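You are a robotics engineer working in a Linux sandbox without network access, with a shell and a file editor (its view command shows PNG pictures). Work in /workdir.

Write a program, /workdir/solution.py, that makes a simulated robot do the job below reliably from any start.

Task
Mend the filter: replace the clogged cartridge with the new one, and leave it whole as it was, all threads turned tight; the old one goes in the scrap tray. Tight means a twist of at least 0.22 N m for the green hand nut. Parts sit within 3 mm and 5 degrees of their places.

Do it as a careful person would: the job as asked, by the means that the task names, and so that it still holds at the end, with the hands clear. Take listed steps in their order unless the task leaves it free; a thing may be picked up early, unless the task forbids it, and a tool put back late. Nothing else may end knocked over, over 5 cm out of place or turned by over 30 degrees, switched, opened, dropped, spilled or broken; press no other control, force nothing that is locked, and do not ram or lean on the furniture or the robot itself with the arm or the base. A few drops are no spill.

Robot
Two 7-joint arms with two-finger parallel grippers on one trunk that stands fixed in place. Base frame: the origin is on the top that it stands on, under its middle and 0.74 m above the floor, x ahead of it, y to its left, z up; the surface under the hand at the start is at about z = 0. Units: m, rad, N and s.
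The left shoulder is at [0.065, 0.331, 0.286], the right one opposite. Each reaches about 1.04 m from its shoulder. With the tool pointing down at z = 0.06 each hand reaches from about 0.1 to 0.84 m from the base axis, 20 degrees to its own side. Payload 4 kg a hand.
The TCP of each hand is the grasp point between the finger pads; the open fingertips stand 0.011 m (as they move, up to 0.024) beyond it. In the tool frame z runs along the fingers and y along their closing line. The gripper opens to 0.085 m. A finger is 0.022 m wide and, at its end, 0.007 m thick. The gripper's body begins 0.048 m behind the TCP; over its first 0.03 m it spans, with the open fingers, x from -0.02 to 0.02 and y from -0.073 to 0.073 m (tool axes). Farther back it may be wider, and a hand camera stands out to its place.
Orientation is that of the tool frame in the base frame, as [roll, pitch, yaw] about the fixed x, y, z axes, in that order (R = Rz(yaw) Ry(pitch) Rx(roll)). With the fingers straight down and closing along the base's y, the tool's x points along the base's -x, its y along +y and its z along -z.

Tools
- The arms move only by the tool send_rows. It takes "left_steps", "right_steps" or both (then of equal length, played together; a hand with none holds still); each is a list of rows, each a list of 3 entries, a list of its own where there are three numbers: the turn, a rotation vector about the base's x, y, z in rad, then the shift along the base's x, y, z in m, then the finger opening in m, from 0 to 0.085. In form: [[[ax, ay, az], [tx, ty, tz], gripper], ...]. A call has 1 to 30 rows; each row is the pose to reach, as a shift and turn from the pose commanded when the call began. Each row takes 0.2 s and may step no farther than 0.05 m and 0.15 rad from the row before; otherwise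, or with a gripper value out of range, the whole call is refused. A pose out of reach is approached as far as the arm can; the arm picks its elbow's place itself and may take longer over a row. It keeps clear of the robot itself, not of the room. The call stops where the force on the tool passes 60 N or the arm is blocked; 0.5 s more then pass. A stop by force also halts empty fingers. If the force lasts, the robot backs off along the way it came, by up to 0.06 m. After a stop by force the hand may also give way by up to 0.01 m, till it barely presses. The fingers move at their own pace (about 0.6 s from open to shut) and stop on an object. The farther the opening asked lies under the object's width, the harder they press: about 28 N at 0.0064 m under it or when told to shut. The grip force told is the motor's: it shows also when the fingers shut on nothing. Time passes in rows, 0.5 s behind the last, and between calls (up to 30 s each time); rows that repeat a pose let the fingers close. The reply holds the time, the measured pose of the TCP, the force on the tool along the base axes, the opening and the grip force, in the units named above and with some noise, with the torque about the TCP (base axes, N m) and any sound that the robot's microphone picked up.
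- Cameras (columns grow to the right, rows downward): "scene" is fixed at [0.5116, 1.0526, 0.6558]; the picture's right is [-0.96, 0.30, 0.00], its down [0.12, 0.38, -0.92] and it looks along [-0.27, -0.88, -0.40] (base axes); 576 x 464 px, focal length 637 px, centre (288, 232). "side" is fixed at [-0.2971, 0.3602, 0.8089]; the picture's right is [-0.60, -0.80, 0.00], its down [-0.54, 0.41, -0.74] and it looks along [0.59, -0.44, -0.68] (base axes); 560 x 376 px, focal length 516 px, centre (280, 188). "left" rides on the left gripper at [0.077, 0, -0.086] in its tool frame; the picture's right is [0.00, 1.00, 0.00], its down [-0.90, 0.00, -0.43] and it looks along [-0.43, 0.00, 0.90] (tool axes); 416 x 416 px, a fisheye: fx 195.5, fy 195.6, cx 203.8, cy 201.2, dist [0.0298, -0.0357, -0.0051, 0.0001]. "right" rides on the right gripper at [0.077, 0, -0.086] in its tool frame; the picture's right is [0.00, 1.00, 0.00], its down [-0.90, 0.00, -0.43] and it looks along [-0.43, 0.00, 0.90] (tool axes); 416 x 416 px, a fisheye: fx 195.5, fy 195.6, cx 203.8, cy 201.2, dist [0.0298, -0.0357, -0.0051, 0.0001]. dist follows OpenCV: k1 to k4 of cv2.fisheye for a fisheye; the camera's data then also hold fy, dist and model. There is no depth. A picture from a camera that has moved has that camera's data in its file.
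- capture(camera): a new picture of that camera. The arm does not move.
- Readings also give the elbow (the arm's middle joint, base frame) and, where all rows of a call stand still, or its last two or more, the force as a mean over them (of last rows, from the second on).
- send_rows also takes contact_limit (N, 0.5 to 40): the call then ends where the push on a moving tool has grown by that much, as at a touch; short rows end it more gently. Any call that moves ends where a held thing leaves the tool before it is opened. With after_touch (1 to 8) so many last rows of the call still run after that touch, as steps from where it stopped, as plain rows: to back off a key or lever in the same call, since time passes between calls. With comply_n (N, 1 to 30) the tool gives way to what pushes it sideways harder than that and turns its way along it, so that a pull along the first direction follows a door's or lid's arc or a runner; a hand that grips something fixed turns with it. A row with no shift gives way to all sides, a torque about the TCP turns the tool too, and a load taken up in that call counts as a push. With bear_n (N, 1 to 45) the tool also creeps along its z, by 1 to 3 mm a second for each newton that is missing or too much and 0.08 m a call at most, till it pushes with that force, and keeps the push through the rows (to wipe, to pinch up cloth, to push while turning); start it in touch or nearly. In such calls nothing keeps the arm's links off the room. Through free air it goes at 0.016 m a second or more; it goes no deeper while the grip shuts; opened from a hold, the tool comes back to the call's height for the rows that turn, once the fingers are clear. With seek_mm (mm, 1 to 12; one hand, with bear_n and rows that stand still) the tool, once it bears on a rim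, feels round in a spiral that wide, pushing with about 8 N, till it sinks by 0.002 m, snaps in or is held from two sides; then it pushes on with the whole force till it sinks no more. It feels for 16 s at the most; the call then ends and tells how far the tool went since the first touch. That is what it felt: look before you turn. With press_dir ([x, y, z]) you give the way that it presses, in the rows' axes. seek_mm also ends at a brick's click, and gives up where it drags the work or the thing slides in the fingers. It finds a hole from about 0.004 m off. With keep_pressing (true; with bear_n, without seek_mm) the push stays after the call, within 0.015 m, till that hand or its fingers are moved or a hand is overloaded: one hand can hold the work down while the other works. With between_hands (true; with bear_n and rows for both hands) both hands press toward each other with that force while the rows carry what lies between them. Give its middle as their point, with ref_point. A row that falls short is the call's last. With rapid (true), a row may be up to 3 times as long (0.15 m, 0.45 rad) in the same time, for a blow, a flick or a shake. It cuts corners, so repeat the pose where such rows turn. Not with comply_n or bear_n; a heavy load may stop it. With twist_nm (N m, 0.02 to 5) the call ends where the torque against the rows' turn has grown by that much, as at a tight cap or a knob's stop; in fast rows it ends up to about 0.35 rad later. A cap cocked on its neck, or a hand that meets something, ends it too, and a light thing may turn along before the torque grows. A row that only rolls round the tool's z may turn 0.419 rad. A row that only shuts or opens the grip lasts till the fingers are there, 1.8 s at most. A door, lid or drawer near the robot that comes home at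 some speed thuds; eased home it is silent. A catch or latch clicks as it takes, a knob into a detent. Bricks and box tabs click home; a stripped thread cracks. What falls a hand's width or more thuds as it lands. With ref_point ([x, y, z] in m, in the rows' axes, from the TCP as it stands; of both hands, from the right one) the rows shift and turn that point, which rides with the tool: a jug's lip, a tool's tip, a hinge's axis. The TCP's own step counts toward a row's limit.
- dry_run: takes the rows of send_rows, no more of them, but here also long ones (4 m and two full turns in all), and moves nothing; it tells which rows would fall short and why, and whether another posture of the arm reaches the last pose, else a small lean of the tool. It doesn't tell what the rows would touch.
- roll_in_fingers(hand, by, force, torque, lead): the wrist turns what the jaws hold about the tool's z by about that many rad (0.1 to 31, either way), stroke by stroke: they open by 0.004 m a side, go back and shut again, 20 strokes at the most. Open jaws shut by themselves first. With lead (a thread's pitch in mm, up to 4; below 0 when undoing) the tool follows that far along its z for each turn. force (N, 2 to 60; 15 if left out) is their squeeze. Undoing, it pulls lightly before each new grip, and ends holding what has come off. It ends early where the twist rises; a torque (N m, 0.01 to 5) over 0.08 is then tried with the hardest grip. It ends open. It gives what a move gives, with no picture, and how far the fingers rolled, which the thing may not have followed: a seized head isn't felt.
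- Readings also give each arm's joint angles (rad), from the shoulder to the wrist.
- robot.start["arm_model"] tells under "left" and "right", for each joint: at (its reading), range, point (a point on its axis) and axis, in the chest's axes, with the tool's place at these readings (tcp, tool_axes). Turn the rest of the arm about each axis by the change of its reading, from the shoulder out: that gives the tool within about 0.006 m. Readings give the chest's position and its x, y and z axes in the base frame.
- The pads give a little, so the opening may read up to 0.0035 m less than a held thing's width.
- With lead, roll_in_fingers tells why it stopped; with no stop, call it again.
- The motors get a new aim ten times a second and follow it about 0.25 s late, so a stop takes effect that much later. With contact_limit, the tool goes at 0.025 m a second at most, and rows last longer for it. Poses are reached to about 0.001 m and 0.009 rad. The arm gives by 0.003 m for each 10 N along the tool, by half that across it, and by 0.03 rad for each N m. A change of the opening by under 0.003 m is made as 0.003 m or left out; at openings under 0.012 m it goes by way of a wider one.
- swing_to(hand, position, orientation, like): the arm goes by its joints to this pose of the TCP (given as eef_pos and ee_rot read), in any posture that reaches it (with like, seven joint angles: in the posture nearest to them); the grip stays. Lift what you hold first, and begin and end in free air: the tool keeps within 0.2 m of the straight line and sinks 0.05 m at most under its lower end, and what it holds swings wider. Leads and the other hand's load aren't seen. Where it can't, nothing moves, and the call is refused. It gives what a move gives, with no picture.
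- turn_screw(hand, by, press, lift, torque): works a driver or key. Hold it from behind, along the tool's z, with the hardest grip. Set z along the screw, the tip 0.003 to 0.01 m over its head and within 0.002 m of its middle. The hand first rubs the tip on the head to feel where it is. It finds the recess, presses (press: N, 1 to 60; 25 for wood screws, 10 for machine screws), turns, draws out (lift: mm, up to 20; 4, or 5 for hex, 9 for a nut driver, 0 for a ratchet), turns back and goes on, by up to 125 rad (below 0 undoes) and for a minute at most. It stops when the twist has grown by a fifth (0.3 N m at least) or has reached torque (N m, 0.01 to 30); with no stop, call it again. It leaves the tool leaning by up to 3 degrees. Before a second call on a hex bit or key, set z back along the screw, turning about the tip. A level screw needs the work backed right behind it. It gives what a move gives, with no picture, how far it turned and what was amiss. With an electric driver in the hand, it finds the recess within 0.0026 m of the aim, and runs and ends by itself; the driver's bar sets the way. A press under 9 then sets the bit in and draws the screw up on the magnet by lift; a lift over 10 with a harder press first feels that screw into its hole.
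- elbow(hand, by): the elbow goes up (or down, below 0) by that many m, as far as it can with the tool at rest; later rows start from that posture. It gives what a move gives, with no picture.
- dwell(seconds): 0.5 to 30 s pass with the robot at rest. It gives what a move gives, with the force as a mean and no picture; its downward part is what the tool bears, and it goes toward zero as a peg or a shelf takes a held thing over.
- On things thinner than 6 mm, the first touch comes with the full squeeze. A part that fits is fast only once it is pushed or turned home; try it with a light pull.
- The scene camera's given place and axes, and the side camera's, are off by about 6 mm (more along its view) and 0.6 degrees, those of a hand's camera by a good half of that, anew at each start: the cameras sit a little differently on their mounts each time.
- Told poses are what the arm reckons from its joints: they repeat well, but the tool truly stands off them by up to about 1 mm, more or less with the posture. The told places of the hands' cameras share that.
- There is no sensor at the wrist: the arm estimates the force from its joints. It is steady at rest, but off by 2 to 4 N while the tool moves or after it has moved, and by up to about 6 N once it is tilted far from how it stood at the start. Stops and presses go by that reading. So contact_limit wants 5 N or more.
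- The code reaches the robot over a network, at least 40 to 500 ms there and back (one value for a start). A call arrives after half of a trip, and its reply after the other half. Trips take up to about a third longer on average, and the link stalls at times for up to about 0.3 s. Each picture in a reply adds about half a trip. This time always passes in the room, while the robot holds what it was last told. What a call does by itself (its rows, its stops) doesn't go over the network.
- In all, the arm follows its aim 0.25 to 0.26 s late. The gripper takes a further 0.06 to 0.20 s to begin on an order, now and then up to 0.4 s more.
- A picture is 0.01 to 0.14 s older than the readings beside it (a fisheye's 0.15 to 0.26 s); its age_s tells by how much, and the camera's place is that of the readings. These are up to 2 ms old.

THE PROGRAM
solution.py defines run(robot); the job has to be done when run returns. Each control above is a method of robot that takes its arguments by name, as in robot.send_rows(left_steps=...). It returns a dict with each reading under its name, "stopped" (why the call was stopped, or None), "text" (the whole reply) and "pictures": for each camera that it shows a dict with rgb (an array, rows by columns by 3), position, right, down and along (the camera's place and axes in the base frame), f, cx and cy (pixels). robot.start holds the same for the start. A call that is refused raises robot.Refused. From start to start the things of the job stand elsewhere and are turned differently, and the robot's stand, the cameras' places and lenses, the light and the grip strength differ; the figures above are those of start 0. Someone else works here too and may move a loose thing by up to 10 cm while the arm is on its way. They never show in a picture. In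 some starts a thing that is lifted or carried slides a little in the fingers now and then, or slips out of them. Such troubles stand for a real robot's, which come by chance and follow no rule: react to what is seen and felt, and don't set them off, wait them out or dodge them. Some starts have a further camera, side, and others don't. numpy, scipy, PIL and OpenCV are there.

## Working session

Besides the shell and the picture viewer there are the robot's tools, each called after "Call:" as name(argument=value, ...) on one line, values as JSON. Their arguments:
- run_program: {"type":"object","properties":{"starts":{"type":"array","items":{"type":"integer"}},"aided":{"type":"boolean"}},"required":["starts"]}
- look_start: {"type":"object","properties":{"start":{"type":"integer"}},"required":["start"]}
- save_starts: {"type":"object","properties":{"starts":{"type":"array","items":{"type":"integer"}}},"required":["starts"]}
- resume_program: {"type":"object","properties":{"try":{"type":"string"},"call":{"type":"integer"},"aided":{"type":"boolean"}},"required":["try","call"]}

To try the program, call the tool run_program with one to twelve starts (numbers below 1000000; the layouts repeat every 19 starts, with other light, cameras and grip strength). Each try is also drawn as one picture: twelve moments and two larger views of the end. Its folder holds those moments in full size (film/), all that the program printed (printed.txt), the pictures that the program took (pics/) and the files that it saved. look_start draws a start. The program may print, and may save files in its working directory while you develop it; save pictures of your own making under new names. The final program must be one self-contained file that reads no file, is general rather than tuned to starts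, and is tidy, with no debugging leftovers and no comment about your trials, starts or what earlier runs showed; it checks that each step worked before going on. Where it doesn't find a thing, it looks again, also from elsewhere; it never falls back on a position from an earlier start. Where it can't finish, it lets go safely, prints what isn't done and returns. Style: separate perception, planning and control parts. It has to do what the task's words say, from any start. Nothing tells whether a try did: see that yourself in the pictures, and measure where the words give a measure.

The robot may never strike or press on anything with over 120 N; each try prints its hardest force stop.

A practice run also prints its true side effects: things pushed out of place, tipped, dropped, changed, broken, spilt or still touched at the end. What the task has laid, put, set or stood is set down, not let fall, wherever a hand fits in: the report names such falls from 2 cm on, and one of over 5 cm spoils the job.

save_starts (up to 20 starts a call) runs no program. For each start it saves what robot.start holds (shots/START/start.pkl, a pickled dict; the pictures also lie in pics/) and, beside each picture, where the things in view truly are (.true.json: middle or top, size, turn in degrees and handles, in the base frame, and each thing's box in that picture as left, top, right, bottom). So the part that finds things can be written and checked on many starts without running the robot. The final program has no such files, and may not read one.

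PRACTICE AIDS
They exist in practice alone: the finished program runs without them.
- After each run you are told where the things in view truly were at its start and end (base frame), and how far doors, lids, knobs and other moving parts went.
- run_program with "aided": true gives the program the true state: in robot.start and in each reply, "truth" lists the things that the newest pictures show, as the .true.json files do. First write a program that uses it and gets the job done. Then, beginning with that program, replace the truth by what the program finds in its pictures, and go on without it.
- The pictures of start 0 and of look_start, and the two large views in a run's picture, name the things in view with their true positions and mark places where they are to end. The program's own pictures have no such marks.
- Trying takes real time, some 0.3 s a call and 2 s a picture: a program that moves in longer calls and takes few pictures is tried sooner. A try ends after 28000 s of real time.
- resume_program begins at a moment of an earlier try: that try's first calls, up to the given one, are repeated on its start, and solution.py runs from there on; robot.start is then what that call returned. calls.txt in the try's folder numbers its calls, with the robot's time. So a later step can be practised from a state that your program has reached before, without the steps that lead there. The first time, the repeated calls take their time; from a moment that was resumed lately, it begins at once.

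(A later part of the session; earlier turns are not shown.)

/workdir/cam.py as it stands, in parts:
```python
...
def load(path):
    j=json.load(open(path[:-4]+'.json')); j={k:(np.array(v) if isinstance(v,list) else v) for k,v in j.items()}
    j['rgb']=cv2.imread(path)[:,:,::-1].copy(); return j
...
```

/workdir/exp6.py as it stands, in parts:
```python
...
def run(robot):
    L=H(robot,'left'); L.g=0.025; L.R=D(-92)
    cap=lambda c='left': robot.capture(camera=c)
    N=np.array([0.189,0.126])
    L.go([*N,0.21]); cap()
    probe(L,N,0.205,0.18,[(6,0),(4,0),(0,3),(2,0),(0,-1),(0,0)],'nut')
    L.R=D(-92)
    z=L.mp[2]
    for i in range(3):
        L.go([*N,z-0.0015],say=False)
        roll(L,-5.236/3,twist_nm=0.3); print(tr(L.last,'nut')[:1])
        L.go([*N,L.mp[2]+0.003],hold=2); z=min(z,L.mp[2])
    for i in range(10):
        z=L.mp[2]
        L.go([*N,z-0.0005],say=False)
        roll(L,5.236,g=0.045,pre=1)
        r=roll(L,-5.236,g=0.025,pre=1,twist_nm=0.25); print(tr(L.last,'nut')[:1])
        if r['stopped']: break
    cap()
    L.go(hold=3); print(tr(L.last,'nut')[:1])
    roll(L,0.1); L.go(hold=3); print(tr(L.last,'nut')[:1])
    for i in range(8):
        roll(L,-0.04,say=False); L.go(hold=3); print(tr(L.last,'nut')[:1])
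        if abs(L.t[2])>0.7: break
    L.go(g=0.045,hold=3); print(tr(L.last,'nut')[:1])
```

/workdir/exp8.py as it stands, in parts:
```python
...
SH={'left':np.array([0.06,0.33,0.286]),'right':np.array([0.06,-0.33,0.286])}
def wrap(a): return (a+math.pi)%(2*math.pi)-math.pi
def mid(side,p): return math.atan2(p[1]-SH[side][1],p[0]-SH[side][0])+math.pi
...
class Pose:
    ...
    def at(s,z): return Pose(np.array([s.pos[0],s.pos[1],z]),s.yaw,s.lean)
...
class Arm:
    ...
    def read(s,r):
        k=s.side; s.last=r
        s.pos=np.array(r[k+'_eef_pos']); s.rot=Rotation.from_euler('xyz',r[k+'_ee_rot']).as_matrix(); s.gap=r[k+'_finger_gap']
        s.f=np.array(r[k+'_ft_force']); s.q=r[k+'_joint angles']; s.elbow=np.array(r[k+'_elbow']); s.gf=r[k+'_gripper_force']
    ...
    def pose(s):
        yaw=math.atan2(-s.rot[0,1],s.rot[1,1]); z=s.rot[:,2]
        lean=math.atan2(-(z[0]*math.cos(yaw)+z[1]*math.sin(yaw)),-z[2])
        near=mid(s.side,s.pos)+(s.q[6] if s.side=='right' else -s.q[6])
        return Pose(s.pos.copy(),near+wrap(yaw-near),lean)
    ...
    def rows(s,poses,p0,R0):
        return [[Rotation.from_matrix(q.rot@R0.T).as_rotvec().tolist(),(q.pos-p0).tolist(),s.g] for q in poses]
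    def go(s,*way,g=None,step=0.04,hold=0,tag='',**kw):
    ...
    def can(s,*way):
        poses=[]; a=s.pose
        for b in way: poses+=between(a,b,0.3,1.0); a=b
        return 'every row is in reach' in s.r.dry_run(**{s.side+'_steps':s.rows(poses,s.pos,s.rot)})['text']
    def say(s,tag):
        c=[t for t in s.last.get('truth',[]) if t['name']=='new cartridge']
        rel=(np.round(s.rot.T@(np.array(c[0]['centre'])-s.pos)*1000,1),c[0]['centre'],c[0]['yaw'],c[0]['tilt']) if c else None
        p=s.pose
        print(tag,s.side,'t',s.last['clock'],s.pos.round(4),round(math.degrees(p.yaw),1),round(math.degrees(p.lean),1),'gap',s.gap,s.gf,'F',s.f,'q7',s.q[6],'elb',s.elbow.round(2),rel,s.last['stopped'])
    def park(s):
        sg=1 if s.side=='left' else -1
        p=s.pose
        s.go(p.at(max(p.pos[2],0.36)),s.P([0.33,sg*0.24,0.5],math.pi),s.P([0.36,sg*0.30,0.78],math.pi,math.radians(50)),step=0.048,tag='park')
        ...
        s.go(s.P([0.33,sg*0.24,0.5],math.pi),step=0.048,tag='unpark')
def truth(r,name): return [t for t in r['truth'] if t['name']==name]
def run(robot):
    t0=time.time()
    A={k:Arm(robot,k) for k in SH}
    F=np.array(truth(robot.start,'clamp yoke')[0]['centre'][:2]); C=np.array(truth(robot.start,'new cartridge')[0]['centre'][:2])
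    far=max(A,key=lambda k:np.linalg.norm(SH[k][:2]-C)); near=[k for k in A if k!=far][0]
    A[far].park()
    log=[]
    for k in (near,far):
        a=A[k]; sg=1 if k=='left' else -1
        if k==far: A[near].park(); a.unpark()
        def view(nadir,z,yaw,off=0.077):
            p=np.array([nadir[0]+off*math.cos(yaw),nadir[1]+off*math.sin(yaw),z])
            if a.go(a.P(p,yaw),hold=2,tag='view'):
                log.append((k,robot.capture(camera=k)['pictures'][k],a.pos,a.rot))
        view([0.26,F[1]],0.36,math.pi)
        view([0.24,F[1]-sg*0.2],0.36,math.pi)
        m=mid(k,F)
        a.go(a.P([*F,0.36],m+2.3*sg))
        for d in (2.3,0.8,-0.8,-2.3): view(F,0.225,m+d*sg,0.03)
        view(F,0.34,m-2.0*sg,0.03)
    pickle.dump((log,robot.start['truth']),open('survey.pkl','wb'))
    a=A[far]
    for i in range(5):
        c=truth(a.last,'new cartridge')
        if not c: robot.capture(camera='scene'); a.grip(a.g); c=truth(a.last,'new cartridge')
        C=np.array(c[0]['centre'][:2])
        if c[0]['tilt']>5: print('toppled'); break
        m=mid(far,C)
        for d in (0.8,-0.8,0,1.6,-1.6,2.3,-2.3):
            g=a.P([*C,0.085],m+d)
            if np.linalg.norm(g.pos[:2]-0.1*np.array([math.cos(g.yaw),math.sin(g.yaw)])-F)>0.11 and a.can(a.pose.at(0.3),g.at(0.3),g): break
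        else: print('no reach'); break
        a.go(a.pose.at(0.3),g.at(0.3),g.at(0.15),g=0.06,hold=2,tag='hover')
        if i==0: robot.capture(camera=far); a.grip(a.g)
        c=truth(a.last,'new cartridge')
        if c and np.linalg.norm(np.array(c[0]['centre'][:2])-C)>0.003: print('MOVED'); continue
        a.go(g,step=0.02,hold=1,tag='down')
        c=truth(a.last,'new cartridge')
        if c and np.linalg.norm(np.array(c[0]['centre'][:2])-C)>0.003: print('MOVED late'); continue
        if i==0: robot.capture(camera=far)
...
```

View /workdir/runs/010_start27/film.png

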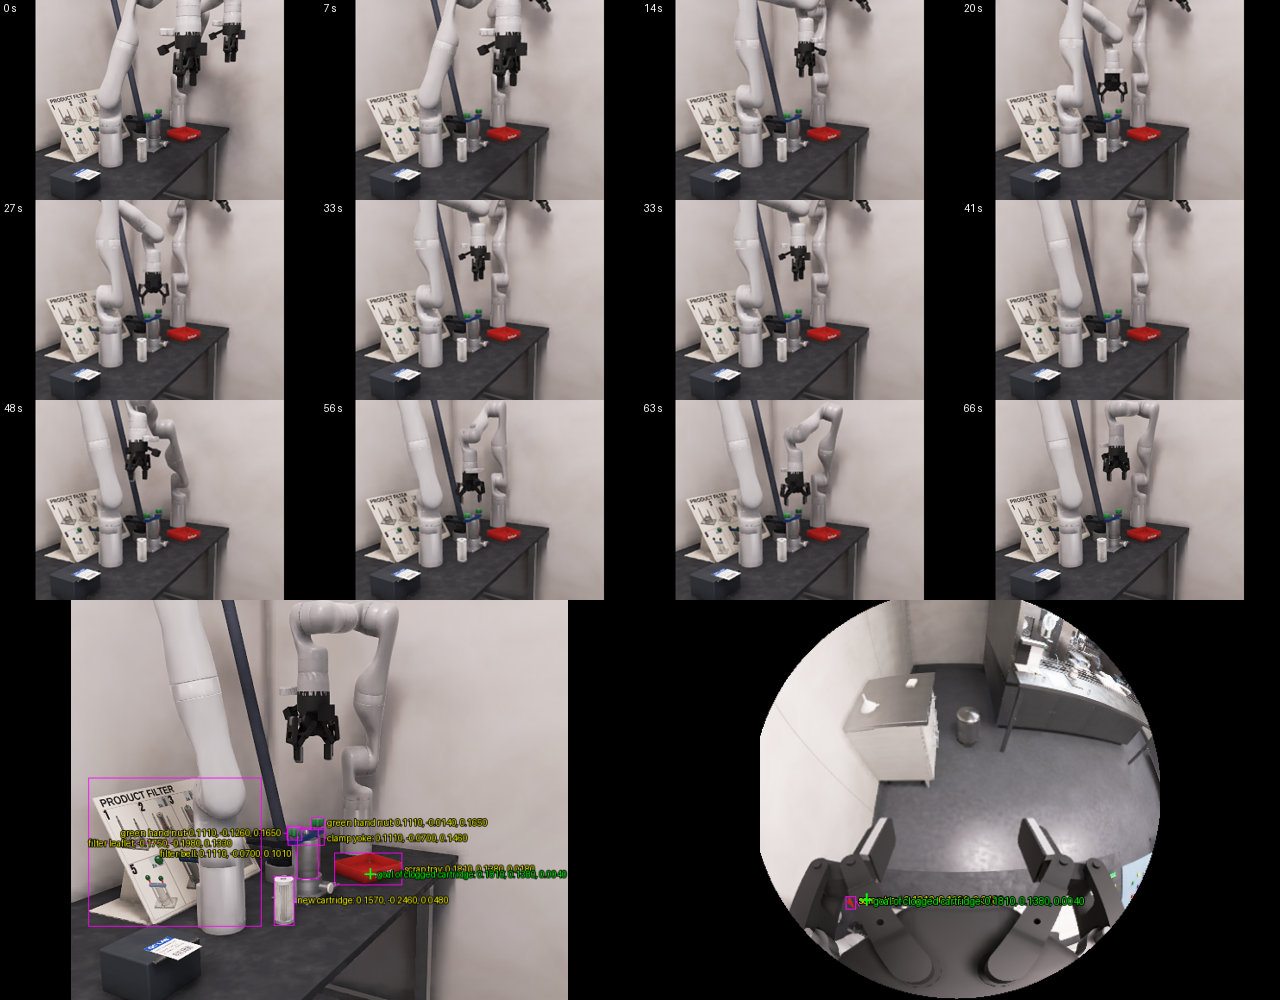

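```bash
cd /workdir && python3 - <<'EOF'
s=open('exp8.py').read()
a=s.index('    def park(s):'); b=s.index('def truth(')
s=s[:a]+'''    def swing(s,inward,q2,q4,q6,tag):
        sg=1 if s.side=='left' else -1
        h=-sg*inward; t=np.cumsum([q2,q4,q6]); L=np.array([0.4208,0.3143,0.31])
        r=L@np.sin(t); p=SH[s.side]+[r*math.cos(h),r*math.sin(h),L@np.cos(t)]
        R=Pose(p,h+math.pi,math.pi-t[2]).rot
        r=s.r.swing_to(hand=s.side,position=p.tolist(),orientation=Rotation.from_matrix(R).as_euler('xyz').tolist(),like=[inward,q2,0,q4,0,q6,0]); s.read(r); s.say(tag); print(s.q,r['text'][-300:])
    def park(s):
        p=s.pose
        if p.pos[2]<0.33: s.go(p.at(0.33))
        s.swing(0.05,-0.1,0.6,1.65,'park')
    def unpark(s): s.swing(0.45,0.05,1.25,math.pi-1.3,'unpark')
'''+s[b:]
s=s.replace("def wrap(a)","LOG=open('log.txt','w',buffering=1)\nimport builtins\ndef print(*a): builtins.print(*a,file=LOG)\ndef wrap(a)",1)
s=s.replace("for i in range(5):\n        c=truth","for i in range(10):\n        c=truth").replace("if np.linalg.norm(g.pos[:2]-0.1*np.array([math.cos(g.yaw),math.sin(g.yaw)])-F)>0.11 and a.can(a.pose.at(0.3),g.at(0.3),g): break",
"if np.linalg.norm(g.pos[:2]-0.1*np.array([math.cos(g.yaw),math.sin(g.yaw)])-F)>0.11 and a.can(a.pose.at(0.3),g.at(0.3),g): break\n            print(d,a.txt)")
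s=s.replace("return 'every row is in reach' in s.r.dry_run(**{s.side+'_steps':s.rows(poses,s.pos,s.rot)})['text']","s.txt=s.r.dry_run(**{s.side+'_steps':s.rows(poses,s.pos,s.rot)})['text']; return 'every row is in reach' in s.txt")
s=s.replace("A[far].park()\n","A[far].park(); A[near].unpark()\n")
open('exp9.py','w').write(s)
EOF
cp exp9.py solution.py
```

```text
(no output)
```

Call:
run_program(starts=[31,32,33,34,35,36,37,46], aided=true)

```text
start 31: the program ran to its end; ended at 265 s after 167 calls; force stops 0; side effects: none; picture: runs/011_start31/film.png
truly, at the start (base frame, m): new cartridge middle [0.133, 0.182, 0.048], turned 174.0 degrees; filter bell middle [0.139, 0.02, 0.101], turned -90.0 degrees; clamp yoke middle [0.139, 0.02, 0.146], turned -90.0 degrees; green hand nut middle [0.139, 0.076, 0.165], turned -90.0 degrees; green hand nut middle [0.139, -0.036, 0.165], turned -90.0 degrees; scrap tray top [0.034, -0.164, 0.004], turned 123.0 degrees; filter leaflet middle [0.393, 0.262, 0.133], turned -85.0 degrees
truly, at the end (base frame, m): new cartridge middle [0.129, 0.194, 0.048], turned -179.0 degrees; filter bell middle [0.139, 0.02, 0.101], turned -90.0 degrees; clamp yoke middle [0.139, 0.02, 0.146], turned -90.0 degrees; green hand nut middle [0.139, 0.076, 0.165], turned -90.0 degrees; green hand nut middle [0.139, -0.036, 0.165], turned -90.0 degrees; scrap tray top [0.034, -0.164, 0.004], turned 123.0 degrees; filter leaflet middle [0.393, 0.262, 0.133], turned -85.0 degrees; label middle [0.094, 0.525, 0.075], turned -90.0 degrees; label feeder middle [0.14, 0.525, 0.038], turned -90.0 degrees; scrap tray middle [0.034, -0.164, 0.018], turned -57.0 degrees

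start 32: the program ran to its end; ended at 291 s after 159 calls; force stops 0; side effects: none; picture: runs/011_start32/film.png
truly, at the start (base frame, m): new cartridge middle [0.077, 0.153, 0.048], turned -16.0 degrees; filter bell middle [0.189, 0.07, 0.101], turned -90.0 degrees; clamp yoke middle [0.189, 0.07, 0.146], turned -90.0 degrees; green hand nut middle [0.189, 0.126, 0.165], turned -90.0 degrees; green hand nut middle [0.189, 0.014, 0.165], turned -90.0 degrees; scrap tray top [0.328, -0.13, 0.004], turned 94.0 degrees; filter leaflet middle [0.422, 0.21, 0.133], turned -100.0 degrees; scrap tray middle [0.328, -0.13, 0.018], turned -86.0 degrees
truly, at the end (base frame, m): new cartridge middle [0.075, 0.154, 0.048], turned -11.0 degrees; filter bell middle [0.189, 0.07, 0.101], turned -90.0 degrees; clamp yoke middle [0.189, 0.07, 0.146], turned -90.0 degrees; green hand nut middle [0.189, 0.126, 0.165], turned -90.0 degrees; green hand nut middle [0.189, 0.014, 0.165], turned -90.0 degrees; scrap tray top [0.328, -0.13, 0.004], turned 94.0 degrees; filter leaflet middle [0.422, 0.21, 0.133], turned -100.0 degrees; scrap tray middle [0.328, -0.13, 0.018], turned -86.0 degrees; label middle [0.145, 0.575, 0.075], turned -90.0 degrees

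start 33: the program ran to its end; ended at 85 s after 41 calls; force stops 0; side effects: none; picture: runs/011_start33/film.png
truly, at the start (base frame, m): new cartridge middle [0.057, 0.237, 0.048], turned 146.0 degrees; filter bell middle [0.189, 0.07, 0.101], turned -90.0 degrees; clamp yoke middle [0.189, 0.07, 0.146], turned -90.0 degrees; green hand nut middle [0.189, 0.126, 0.165], turned -90.0 degrees; green hand nut middle [0.189, 0.014, 0.165], turned -90.0 degrees; scrap tray top [0.225, -0.172, 0.004], turned 82.0 degrees; filter leaflet middle [0.393, 0.228, 0.133], turned -71.0 degrees
truly, at the end (base frame, m): new cartridge middle [0.057, 0.237, 0.048], turned 146.0 degrees; filter bell middle [0.189, 0.07, 0.101], turned -90.0 degrees; clamp yoke middle [0.189, 0.07, 0.146], turned -90.0 degrees; green hand nut middle [0.189, 0.126, 0.165], turned -90.0 degrees; green hand nut middle [0.189, 0.014, 0.165], turned -90.0 degrees; scrap tray top [0.225, -0.172, 0.004], turned 82.0 degrees; filter leaflet middle [0.393, 0.228, 0.133], turned -71.0 degrees; scrap tray middle [0.225, -0.172, 0.018], turned -98.0 degrees

start 34: the program ran to its end; ended at 323 s after 159 calls; force stops 0; side effects: none; picture: runs/011_start34/film.png
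truly, at the start (base frame, m): new cartridge middle [0.218, 0.196, 0.048], turned -93.0 degrees; filter bell middle [0.189, -0.03, 0.101], turned -90.0 degrees; clamp yoke middle [0.189, -0.03, 0.146], turned -90.0 degrees; green hand nut middle [0.189, 0.026, 0.165], turned -90.0 degrees; green hand nut middle [0.189, -0.086, 0.165], turned -90.0 degrees; scrap tray top [0.294, -0.255, 0.004], turned 88.0 degrees; filter leaflet middle [0.437, 0.134, 0.133], turned -82.0 degrees; scrap tray middle [0.294, -0.255, 0.018], turned -92.0 degrees
truly, at the end (base frame, m): new cartridge middle [0.222, 0.2, 0.048], turned -97.0 degrees; filter bell middle [0.189, -0.03, 0.101], turned -90.0 degrees; clamp yoke middle [0.189, -0.03, 0.146], turned -90.0 degrees; green hand nut middle [0.189, 0.026, 0.165], turned -90.0 degrees; green hand nut middle [0.189, -0.086, 0.165], turned -90.0 degrees; scrap tray top [0.294, -0.255, 0.004], turned 88.0 degrees; filter leaflet middle [0.437, 0.134, 0.133], turned -82.0 degrees; label middle [0.145, 0.475, 0.075], turned -90.0 degrees; label feeder middle [0.19, 0.475, 0.038], turned -90.0 degrees
truly, parts that move: mailer right inner wall turns from 90 (shut) to 0 (open) degrees: 0 at the start, 0 to 0 on the way, 0 at the end

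start 35: the program ran to its end; ended at 89 s after 48 calls; force stops 0; side effects: none; picture: runs/011_start35/film.png
truly, at the start (base frame, m): new cartridge middle [0.039, 0.185, 0.048], turned 7.0 degrees; filter bell middle [0.189, 0.07, 0.101], turned -90.0 degrees; clamp yoke middle [0.189, 0.07, 0.146], turned -90.0 degrees; green hand nut middle [0.189, 0.126, 0.165], turned -90.0 degrees; green hand nut middle [0.189, 0.014, 0.165], turned -90.0 degrees; scrap tray top [0.128, -0.152, 0.004], turned 71.0 degrees; filter leaflet middle [0.485, 0.19, 0.133], turned -102.0 degrees
truly, at the end (base frame, m): new cartridge middle [0.104, 0.218, 0.02], turned -68.0 degrees; filter bell middle [0.189, 0.07, 0.101], turned -90.0 degrees; clamp yoke middle [0.189, 0.07, 0.146], turned -90.0 degrees; green hand nut middle [0.189, 0.126, 0.165], turned -90.0 degrees; green hand nut middle [0.189, 0.014, 0.165], turned -90.0 degrees; scrap tray top [0.128, -0.152, 0.004], turned 71.0 degrees; scrap tray middle [0.128, -0.152, 0.018], turned -109.0 degrees

start 36: the program ran to its end; ended at 87 s after 40 calls; force stops 0; side effects: none; picture: runs/011_start36/film.png
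truly, at the start (base frame, m): new cartridge middle [0.135, -0.212, 0.048], turned 41.0 degrees; filter bell middle [0.111, -0.07, 0.101], turned 90.0 degrees; clamp yoke middle [0.111, -0.07, 0.146], turned 90.0 degrees; green hand nut middle [0.111, -0.126, 0.165], turned 90.0 degrees; green hand nut middle [0.111, -0.014, 0.165], turned 90.0 degrees; scrap tray top [0.199, 0.096, 0.004], turned -115.0 degrees; label middle [0.155, -0.575, 0.075], turned 90.0 degrees; label feeder middle [0.11, -0.575, 0.038], turned 90.0 degrees; mailer right inner wall middle [0.196, -0.712, 0.002], turned to 0.0 degrees (shut 90.0, open 0.0); mailer right front ear middle [0.279, -0.786, 0.002], turned to -0.0 degrees (shut 90.0, open 0.0)
truly, at the end (base frame, m): new cartridge middle [0.135, -0.212, 0.048], turned 41.0 degrees; filter bell middle [0.111, -0.07, 0.101], turned 90.0 degrees; clamp yoke middle [0.111, -0.07, 0.146], turned 90.0 degrees; green hand nut middle [0.111, -0.126, 0.165], turned 90.0 degrees; green hand nut middle [0.111, -0.014, 0.165], turned 90.0 degrees; scrap tray top [0.199, 0.096, 0.004], turned -115.0 degrees; scrap tray middle [0.199, 0.096, 0.018], turned 65.0 degrees; filter leaflet middle [-0.203, -0.216, 0.133], turned 83.0 degrees
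truly, parts that move: mailer right inner wall turns from 90 (shut) to 0 (open) degrees: 0 at the start, 0 to 0 on the way, 0 at the end; mailer right front ear turns from 90 (shut) to 0 (open) degrees: -0 at the start, -0 to -0 on the way, -0 at the end

start 37: the program ran to its end; ended at 275 s after 159 calls; force stops 0; side effects: none; picture: runs/011_start37/film.png
truly, at the start (base frame, m): new cartridge middle [0.156, 0.149, 0.048], turned 70.0 degrees; filter bell middle [0.189, -0.03, 0.101], turned -90.0 degrees; clamp yoke middle [0.189, -0.03, 0.146], turned -90.0 degrees; green hand nut middle [0.189, 0.026, 0.165], turned -90.0 degrees; green hand nut middle [0.189, -0.086, 0.165], turned -90.0 degrees; scrap tray top [0.335, -0.237, 0.004], turned 93.0 degrees; filter leaflet middle [0.431, 0.127, 0.133], turned -93.0 degrees; scrap tray middle [0.335, -0.237, 0.018], turned -87.0 degrees
truly, at the end (base frame, m): new cartridge middle [0.151, 0.145, 0.048], turned 69.0 degrees; filter bell middle [0.189, -0.03, 0.101], turned -90.0 degrees; clamp yoke middle [0.189, -0.03, 0.146], turned -90.0 degrees; green hand nut middle [0.189, 0.026, 0.165], turned -90.0 degrees; green hand nut middle [0.189, -0.086, 0.165], turned -90.0 degrees; scrap tray top [0.335, -0.237, 0.004], turned 93.0 degrees; filter leaflet middle [0.431, 0.127, 0.133], turned -93.0 degrees; label middle [0.144, 0.475, 0.075], turned -90.0 degrees; label feeder middle [0.19, 0.475, 0.038], turned -90.0 degrees

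start 46: the program ran to its end; ended at 71 s after 41 calls; force stops 0; side effects: none; picture: runs/011_start46/film.png
truly, at the start (base frame, m): new cartridge middle [0.157, -0.246, 0.048], turned 153.0 degrees; filter bell middle [0.111, -0.07, 0.101], turned 90.0 degrees; clamp yoke middle [0.111, -0.07, 0.146], turned 90.0 degrees; green hand nut middle [0.111, -0.126, 0.165], turned 90.0 degrees; green hand nut middle [0.111, -0.014, 0.165], turned 90.0 degrees; scrap tray top [0.181, 0.138, 0.004], turned -113.0 degrees; label middle [0.155, -0.575, 0.075], turned 90.0 degrees
truly, at the end (base frame, m): new cartridge middle [0.157, -0.246, 0.048], turned 153.0 degrees; filter bell middle [0.111, -0.07, 0.101], turned 90.0 degrees; clamp yoke middle [0.111, -0.07, 0.146], turned 90.0 degrees; green hand nut middle [0.111, -0.126, 0.165], turned 90.0 degrees; green hand nut middle [0.111, -0.014, 0.165], turned 90.0 degrees; scrap tray top [0.181, 0.138, 0.004], turned -113.0 degrees; scrap tray middle [0.181, 0.138, 0.018], turned 67.0 degrees; filter leaflet middle [-0.175, -0.198, 0.133], turned 93.0 degrees
```

```bash
cd /workdir; grep -n -E "LOST|MOVED|toppled|no reach" runs/011*/log.txt; grep -h "STOP" runs/011*/log.txt | grep -v "^set" | cut -c1-330; for s in 31 32 34 37; do echo == $s; grep -E "^(shut|low)" runs/011_start$s/log.txt | sed -E 's/.*array\(\[([^]]*)\]\).*\], ([-0-9.]+), ([0-9]+)\).*/\1 t\3/' | tr -s ' ' | tr '\n' '|'; echo; done; head -14 runs/011_start46/log.txt | cut -c1-260; tail -8 runs/011_start46/log.txt | cut -c1-400;  tail -4 runs/011_start36/log.txt | cut -c1-400; grep -v "^view" runs/011_start35/log.txt | grep -E "^(hover|down|shut|lift|carry|after|-?[0-9])" | cut -c1-330
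```

```text
runs/011_start31/log.txt:108:LOST
runs/011_start33/log.txt:60:no reach
runs/011_start35/log.txt:75:LOST
runs/011_start35/log.txt:77:toppled
runs/011_start36/log.txt:58:no reach
runs/011_start46/log.txt:60:no reach
lift STOP right t 138.6 [0.1311 0.1842 0.1202] 216.4 0.0 gap 0.0297 0.1 F [0.7 0.3 0.4] q7 -1.086 elb [ 0.18 -0.08  0.6 ] (array([ 2.6, -4.9, 72.2]), [0.13, 0.19, 0.048], -170.0, 0) stopped in row 3 (right hand): the held thing left the tool; the commanded pose is now the measured one
lift STOP right t 83.9 [0.039  0.1848 0.276 ] 318.2 0.1 gap 0.03 0.0 F [ 2.1 -0.4  1.4] q7 0.372 elb [ 0.19 -0.09  0.61] (array([-26.2,  68.4, 255.1]), [0.104, 0.219, 0.021], -68.0, 90) stopped in row 6 (right hand): the held thing left the tool; the commanded pose is now the measured one
== 31
-0.4, -1. , 36.6 t0|-0.2, -0.6, 36.9 t0|-0.4, -0.7, 37. t0| 0.1, -0.3, 36.5 t0| 0.3, -0.5, 37. t0| 0.2, -0.3, 37. t0| 0.1, -0.2, 36.9 t0| 0.1, -0. , 36.4 t0|-0.6, -0.7, 36.3 t1| 0.5, -0.8, 38.1 t0|-0.1, -0.6, 37.6 t1| 0.1, -0.9, 37.2 t0| 0.3, -0.7, 37. t0| 0.7, -0.7, 37.6 t0| 1.1, -1. , 37.6 t0| 0.1, -0.7, 37.2 t0| 0.1, -0.5, 37.4 t0| 0.7, -0.4, 37. t0|-0.1, 0.1, 39. t0|
== 32
 0.3, -0. , 37.3 t0| 0.4, -0.2, 36.9 t0|-0.5, -1.2, 37. t0|-0.5, -0.7, 37. t0|-0.1, -0.7, 37.8 t0|-0.3, -0.6, 37.9 t0|-1.1, -0.7, 37.4 t0|-1.2, -0.6, 37.1 t0|-0.3, -0. , 37. t0|-0.1, -0.2, 36.7 t0| 0.8, -0.3, 37.5 t0| 0.6, -0.9, 37.8 t0| 0.7, -0.6, 37.1 t0| 0.8, -0.7, 37.2 t0| 0.1, -0.2, 36.7 t0|-0.5, -0. , 37.2 t0| 0.7, -0.3, 36.6 t0| 1. , -0.6, 36.9 t0| 1.3, 0.1, 37.5 t0| 0.9, -0.8, 37.1 t0|
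== 34
-0.3, 0.5, 36.7 t0| 0.1, 0.2, 36.8 t1|-0.2, 0.3, 36.9 t0| 0.3, 0.6, 36.9 t0|-0.7, 0.4, 37.6 t0|-0.4, 0.1, 37.3 t0| 0.8, -0.3, 37. t0| 0.3, -0.2, 37.1 t0|-0.4, 0.2, 36.9 t0|-0.3, 0.7, 36.7 t0| 1.3, 0.4, 37.4 t0| 0.6, 0.5, 36.7 t0|-0.1, 0.1, 37.1 t0|-0.3, 0.3, 36.6 t0|-0.4, -0.5, 36.7 t0|-0.7, 0.4, 36.2 t0|-0.2, -0.1, 37.6 t0|-0.2, 0.8, 37.8 t0|-0.3, 0.3, 37.1 t0|-0.4, -0.1, 36.8 t0|
== 37
 0.4, -0.3, 37. t0|-0.4, -0.9, 37.3 t0| 0.1, -1.4, 37.2 t0|-0.3, -0.7, 37.2 t0|-0.2, -0.9, 37.1 t0|-0.7, -0.4, 37.5 t0| 0.1, -0.8, 37.6 t0| 0.4, -0.9, 37.2 t0| 0.7, -1. , 37.1 t0|-0.1, -0.9, 37. t0| 0.3, -0.8, 37.8 t0| 0.3, -0.7, 37.5 t0|-0.7, -0.9, 37.1 t0|-0.8, -0.8, 37.1 t0| 0.7, -1. , 37.4 t0|-0. , -0.7, 37.3 t0| 0.4, -0.7, 37.1 t0| 0.1, -1. , 37.2 t0|-0.3, -0.4, 37.6 t0| 0. , -1.2, 37.9 t0|
park left t 7.3 [0.4271 0.3118 0.8104] 177.0 56.9 gap 0.0853 0.1 F [ 0.7 -0.4 -1.3] q7 0.007 elb [0.02 0.34 0.7 ] (array([-770.1,  571.2,  214.5]), [0.157, -0.246, 0.048], 153.0, 0) None
[0.056, -0.103, 0.016, 0.607, -0.009, 1.646, 0.007]  -0.2]
right_torque: [0.0, 0.0, -0.01]
right_finger_gap: 0.0853
right_gripper_force: 0.1
right_joint angles: [-0.646, -0.058, -0.241, 1.497, -0.014, 1.7, -2.74]
right_elbow: [0.036, -0.3191, 0.7058]
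chest position: [0.0001, 0.0, 0.2859]
chest axes: [[1.0, 0.0, 0.0], [0.0, 1.0, 0.0], [0.0, 0.0, 1.0]]
unpark right t 16.1 [ 0.3515 -0.1891  0.48  ] 205.6 0.1 gap 0.0853 0.0 F [-0.1 -1.1 -2.3] q7 -0.003 elb [ 0.08 -0.33  0.71] (array([-200.8,  -32.5,  431.6]), [0.157, -0.246, 0.048], 153.0, 0) None
[0.363, 0.051, -0.091, 1.253, 0.005, 1.836, -0.003] .3]
right_torque: [0.11, -0.04, 0.05]
right_finger_gap: 0.0853
right_gripper_force: 0.0
-0.8 left hand would fall short: row 4 (row 4: the arm would meet the other arm; short by 0.167 m and 0.0 rad; no clear posture reaches the last pose from here; it does with the tool turned by [-0.209, 0.157, 0.0] rad about the base axes)
0 left hand would fall short: row 5 (row 5: the arm would meet the other arm; short by 0.185 m and 0.0 rad; another posture of the arm reaches the last pose)
1.6 left hand would fall short: row 5, 6 (row 5: joint 6, 7 at its end (1 is at the shoulder); short by 0.01 m and 0.995 rad; another posture of the arm reaches the last pose)
-1.6 left hand would fall short: row 3 (row 3: the arm would meet the other arm; short by 0.155 m and 0.0 rad; no clear posture reaches the last pose from here; it does with the tool turned by [-0.262, -0.035, 0.0] rad about the base axes)
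2.3 left hand would fall short: row 5, 6, 7 (row 5: joint 6, 7 at its end (1 is at the shoulder); short by 0.008 m and 1.047 rad; another posture of the arm reaches the last pose)
-2.3 left hand would fall short: row 3 (row 3: the arm would meet the other arm; short by 0.191 m and 0.0 rad; no clear posture reaches the last pose from here; it does with the tool turned by [-0.227, 0.14, 0.0] rad about the base axes)
no reach
real 97.75011801719666
2.3 left hand would fall short: row 5, 6, 7 (row 5: joint 6, 7 at its end (1 is at the shoulder); short by 0.005 m and 0.977 rad; another posture of the arm reaches the last pose)
-2.3 left hand would fall short: row 5, 6, 7 (row 5: joint 6, 7 at its end (1 is at the shoulder); short by 0.005 m and 0.977 rad; another posture of the arm reaches the last pose)
no reach
real 105.5203378200531
hover right t 75.6 [0.0391 0.1842 0.1496] 318.2 -0.3 gap 0.06 0.0 F [1.6 0.  1.4] q7 0.276 elb [ 0.2  -0.06  0.58] (array([  1.1,   0.9, 101.6]), [0.039, 0.185, 0.048], 7.0, 0) None
down right t 78.7 [0.0388 0.1858 0.0849] 318.2 -0.0 gap 0.0604 0.2 F [ 2.9 -0.8  0.4] q7 0.222 elb [ 0.2  -0.03  0.55] (array([-0.7, -0.5, 36.9]), [0.039, 0.185, 0.048], 7.0, 0) None
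shut right t 80.5 [0.0388 0.1858 0.085 ] 318.2 -0.0 gap 0.0414 34.6 F [ 2.8 -1.   0.9] q7 0.222 elb [ 0.2  -0.03  0.55] (array([-0. ,  0.3, 37. ]), [0.039, 0.186, 0.048], 7.0, 0) None
lift right t 82.0 [0.0393 0.1847 0.1198] 318.2 -0.0 gap 0.0414 34.4 F [ 1.3 -0.1  0.6] q7 0.243 elb [ 0.2  -0.05  0.56] (array([-0.3,  0.7, 48.8]), [0.04, 0.185, 0.071], 3.0, 1) None
lift STOP right t 83.9 [0.039  0.1848 0.276 ] 318.2 0.1 gap 0.03 0.0 F [ 2.1 -0.4  1.4] q7 0.372 elb [ 0.19 -0.09  0.61] (array([-26.2,  68.4, 255.1]), [0.104, 0.219, 0.021], -68.0, 90) stopped in row 6 (right hand): the held thing left the tool; the commanded pose is now the measured one
after right t 88.8 [0.039  0.1848 0.2761] 318.2 -0.0 gap 0.06 0.2 F [ 1.8 -0.9  0.8] q7 0.374 elb [ 0.19 -0.09  0.61] (array([-26.3,  67.9, 256.1]), [0.104, 0.218, 0.02], -68.0, 90) None
```

View /workdir/runs/011_start35/film.png

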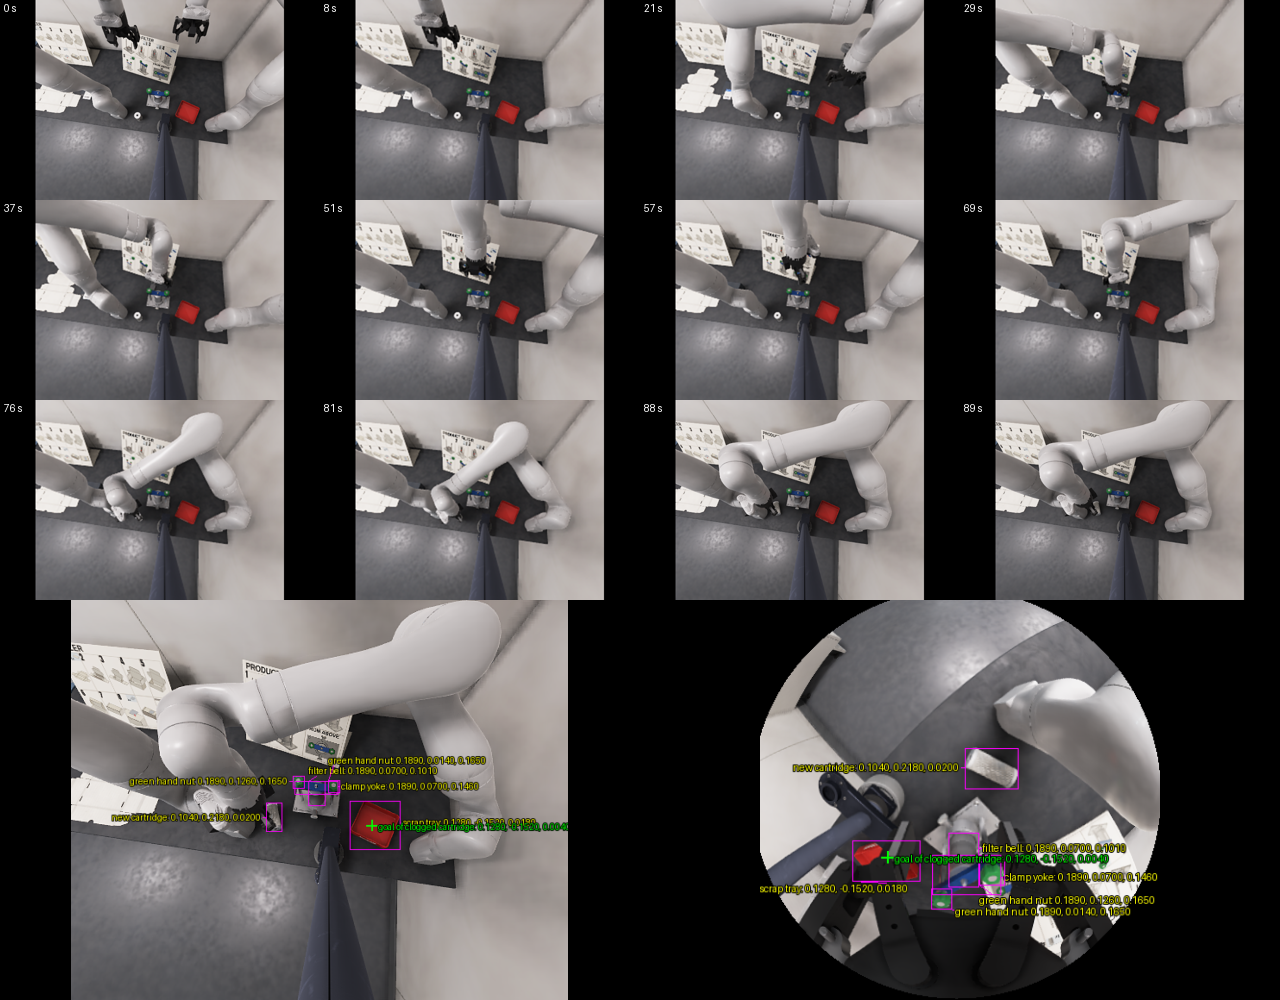

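```bash
cd /workdir && cat > data.py <<'EOF'
import pickle,glob,re
def surveys():
    out={}
    for f in sorted(glob.glob('/workdir/runs/01[01]_start*/survey.pkl')):
        s=int(re.search(r'start(\d+)',f).group(1)); out[s]=pickle.load(open(f,'rb'))
    return out
EOF
python3 - <<'EOF'
from data import *
import numpy as np,cv2
S=surveys(); ims=[]
for s,(log,t) in S.items():
    im=np.ascontiguousarray(log[1][1]['rgb'][:,:,::-1]); im=cv2.resize(im,(380,380),interpolation=cv2.INTER_AREA); cv2.putText(im,str(s),(4,16),0,0.6,(0,255,255),1); ims.append(im)
    print(s,log[1][1]['rgb'].shape,log[1][1]['f'],log[1][1]['cx'],log[1][1]['cy'],log[1][1]['dist'])
cv2.imwrite('v/a.png',np.vstack([np.hstack(ims[i:i+5]) for i in range(0,20,5)]))
EOF
```

```text
19 (416, 416, 3) 195.5 203.8 201.2 [ 0.0298 -0.0357 -0.0051  0.0001]
20 (416, 416, 3) 195.5 203.8 201.2 [ 0.0298 -0.0357 -0.0051  0.0001]
21 (416, 416, 3) 195.5 203.8 201.2 [ 0.0298 -0.0357 -0.0051  0.0001]
22 (416, 416, 3) 195.5 203.8 201.2 [ 0.0298 -0.0357 -0.0051  0.0001]
23 (416, 416, 3) 195.5 203.8 201.2 [ 0.0298 -0.0357 -0.0051  0.0001]
24 (416, 416, 3) 195.5 203.8 201.2 [ 0.0298 -0.0357 -0.0051  0.0001]
25 (416, 416, 3) 195.5 203.8 201.2 [ 0.0298 -0.0357 -0.0051  0.0001]
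26 (416, 416, 3) 195.5 203.8 201.2 [ 0.0298 -0.0357 -0.0051  0.0001]
27 (416, 416, 3) 195.5 203.8 201.2 [ 0.0298 -0.0357 -0.0051  0.0001]
28 (416, 416, 3) 195.5 203.8 201.2 [ 0.0298 -0.0357 -0.0051  0.0001]
29 (416, 416, 3) 195.5 203.8 201.2 [ 0.0298 -0.0357 -0.0051  0.0001]
30 (416, 416, 3) 195.5 203.8 201.2 [ 0.0298 -0.0357 -0.0051  0.0001]
31 (416, 416, 3) 195.5 203.8 201.2 [ 0.0298 -0.0357 -0.0051  0.0001]
32 (416, 416, 3) 195.5 203.8 201.2 [ 0.0298 -0.0357 -0.0051  0.0001]
33 (416, 416, 3) 195.5 203.8 201.2 [ 0.0298 -0.0357 -0.0051  0.0001]
34 (416, 416, 3) 195.5 203.8 201.2 [ 0.0298 -0.0357 -0.0051  0.0001]
35 (416, 416, 3) 195.5 203.8 201.2 [ 0.0298 -0.0357 -0.0051  0.0001]
36 (416, 416, 3) 195.5 203.8 201.2 [ 0.0298 -0.0357 -0.0051  0.0001]
37 (416, 416, 3) 195.5 203.8 201.2 [ 0.0298 -0.0357 -0.0051  0.0001]
46 (416, 416, 3) 195.5 203.8 201.2 [ 0.0298 -0.0357 -0.0051  0.0001]
```

View /workdir/v/a.png

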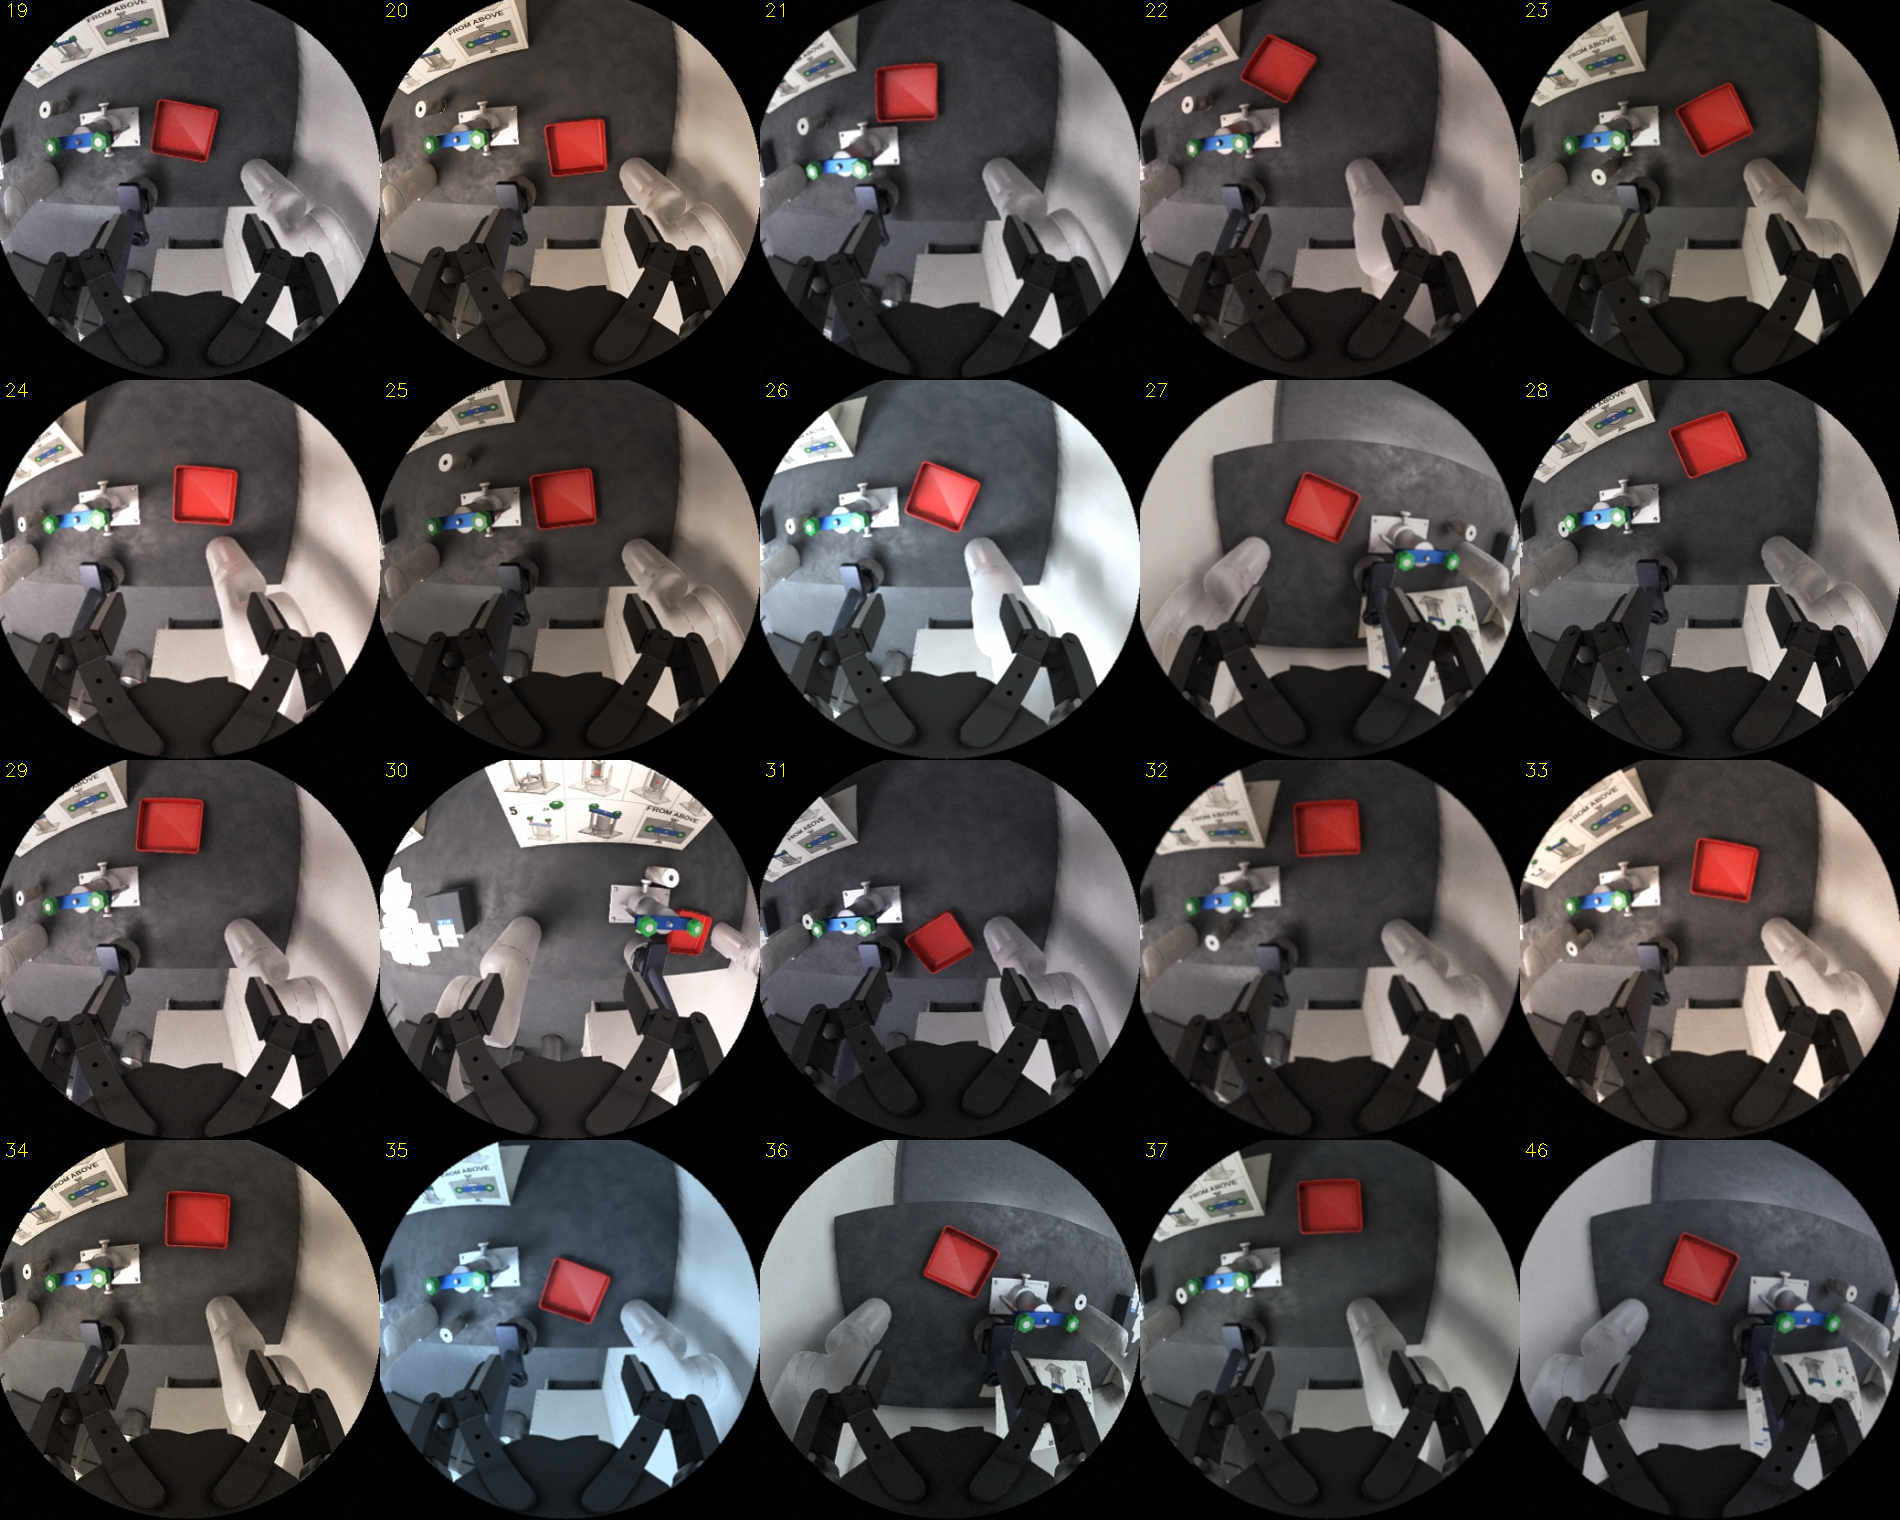

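```bash
cd /workdir && cat > src/a_head.py <<'EOF'
"""Mend the filter: open it, scrap the clogged cartridge, fit the new one, close it.

The file has five parts: the shapes of the things, perception, planning, control, and the job.
Lengths are in metres and angles in radians, in the robot's base frame unless said otherwise.
"""
import itertools
import math
from dataclasses import dataclass, field, replace

import cv2
import numpy as np
from scipy import ndimage
from scipy.optimize import least_squares
from scipy.spatial.transform import Rotation

UP = np.array([0.0, 0.0, 1.0])


class Trouble(Exception):
    """A step cannot be finished."""


def wrap(angle, period=2 * math.pi):
    return (angle + period / 2) % period - period / 2


def level(angle):
    """The horizontal unit vector with this heading."""
    return np.array([math.cos(angle), math.sin(angle), 0.0])


def heading_of(vector):
    return math.atan2(vector[1], vector[0])


def at_height(point, z):
    return np.array([point[0], point[1], z])


def apart(a, b):
    """The horizontal distance between two points."""
    return math.hypot(a[0] - b[0], a[1] - b[1])


EOF
cat > p1.py <<'EOF'
exec(open('/workdir/src/a_head.py').read())
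NUT_TOP=0.178; STUD_SPACING=0.112; CAP=0.007
class View:
    def __init__(self, picture, mount=np.zeros(6)):
        self.picture = picture
        self.set_mount(mount)
        rgb = picture["rgb"].astype(np.float32)
        grey = rgb.mean(2)
        plain = rgb[(grey > 40) & (grey < 220)]
        rgb /= np.median(plain / plain.mean(1, keepdims=True), axis=0)
        red, green, blue = rgb.transpose(2, 0, 1)
        grey = rgb.mean(2)
        self.rgb=rgb
        self.channels = {
            "grey": np.log(grey + 20),
            "green": (green - np.maximum(red, blue)) / (grey + 30),
            "blue": (blue - np.maximum(red, 0.7*green+0.3*red)) / (grey + 30),
            "red": (red - np.maximum(green, blue)) / (grey + 30),
            "brown": (np.minimum(red, 1.3*green) - blue) / (grey + 30),
        }
    def set_mount(self, mount):
        axes = np.stack([self.picture[k] for k in ("right", "down", "along")], axis=1).astype(float)
        self.eye = np.asarray(self.picture["position"], float) + axes @ mount[:3]
        self.axes = axes @ Rotation.from_rotvec(mount[3:]).as_matrix()
    def project(self, points):
        p = self.picture
        x, y, z = np.moveaxis((points - self.eye) @ self.axes, -1, 0)
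        off = np.hypot(x, y) + 1e-9
        angle = np.arctan2(off, z)
        bent = angle * np.polyval([*p["dist"][::-1], 1.0], angle ** 2)
        bent = np.where(angle < 1.03, bent, 9.0)
        return np.stack([p["cx"] + p["f"] * bent * x / off, p["cy"] + p["fy"] * bent * y / off], -1)
    def sample(self, channel, points):
        u, v = np.moveaxis(self.project(points), -1, 0)
        return ndimage.map_coordinates(self.channels[channel], [v, u], order=1, cval=np.nan)
EOF
python3 - <<'EOF'
exec(open('/workdir/p1.py').read())
from data import *
S=surveys(); rows=[]
for s in (19,24,26,27,30,35):
    log,t=S[s]; r=[]
    for i in (3,):
        v=View(log[i][1]); r.append(np.clip(v.rgb[:,:,::-1],0,255).astype(np.uint8))
        for c in ('green','blue','red','brown'):
            r.append(cv2.applyColorMap(np.clip(v.channels[c]*255/0.8,0,255).astype(np.uint8),cv2.COLORMAP_JET))
    rows.append(np.hstack([x[20:300,20:396] for x in r]))
cv2.imwrite('v/a.png',np.vstack(rows))
EOF
```

```text
(no output)
```

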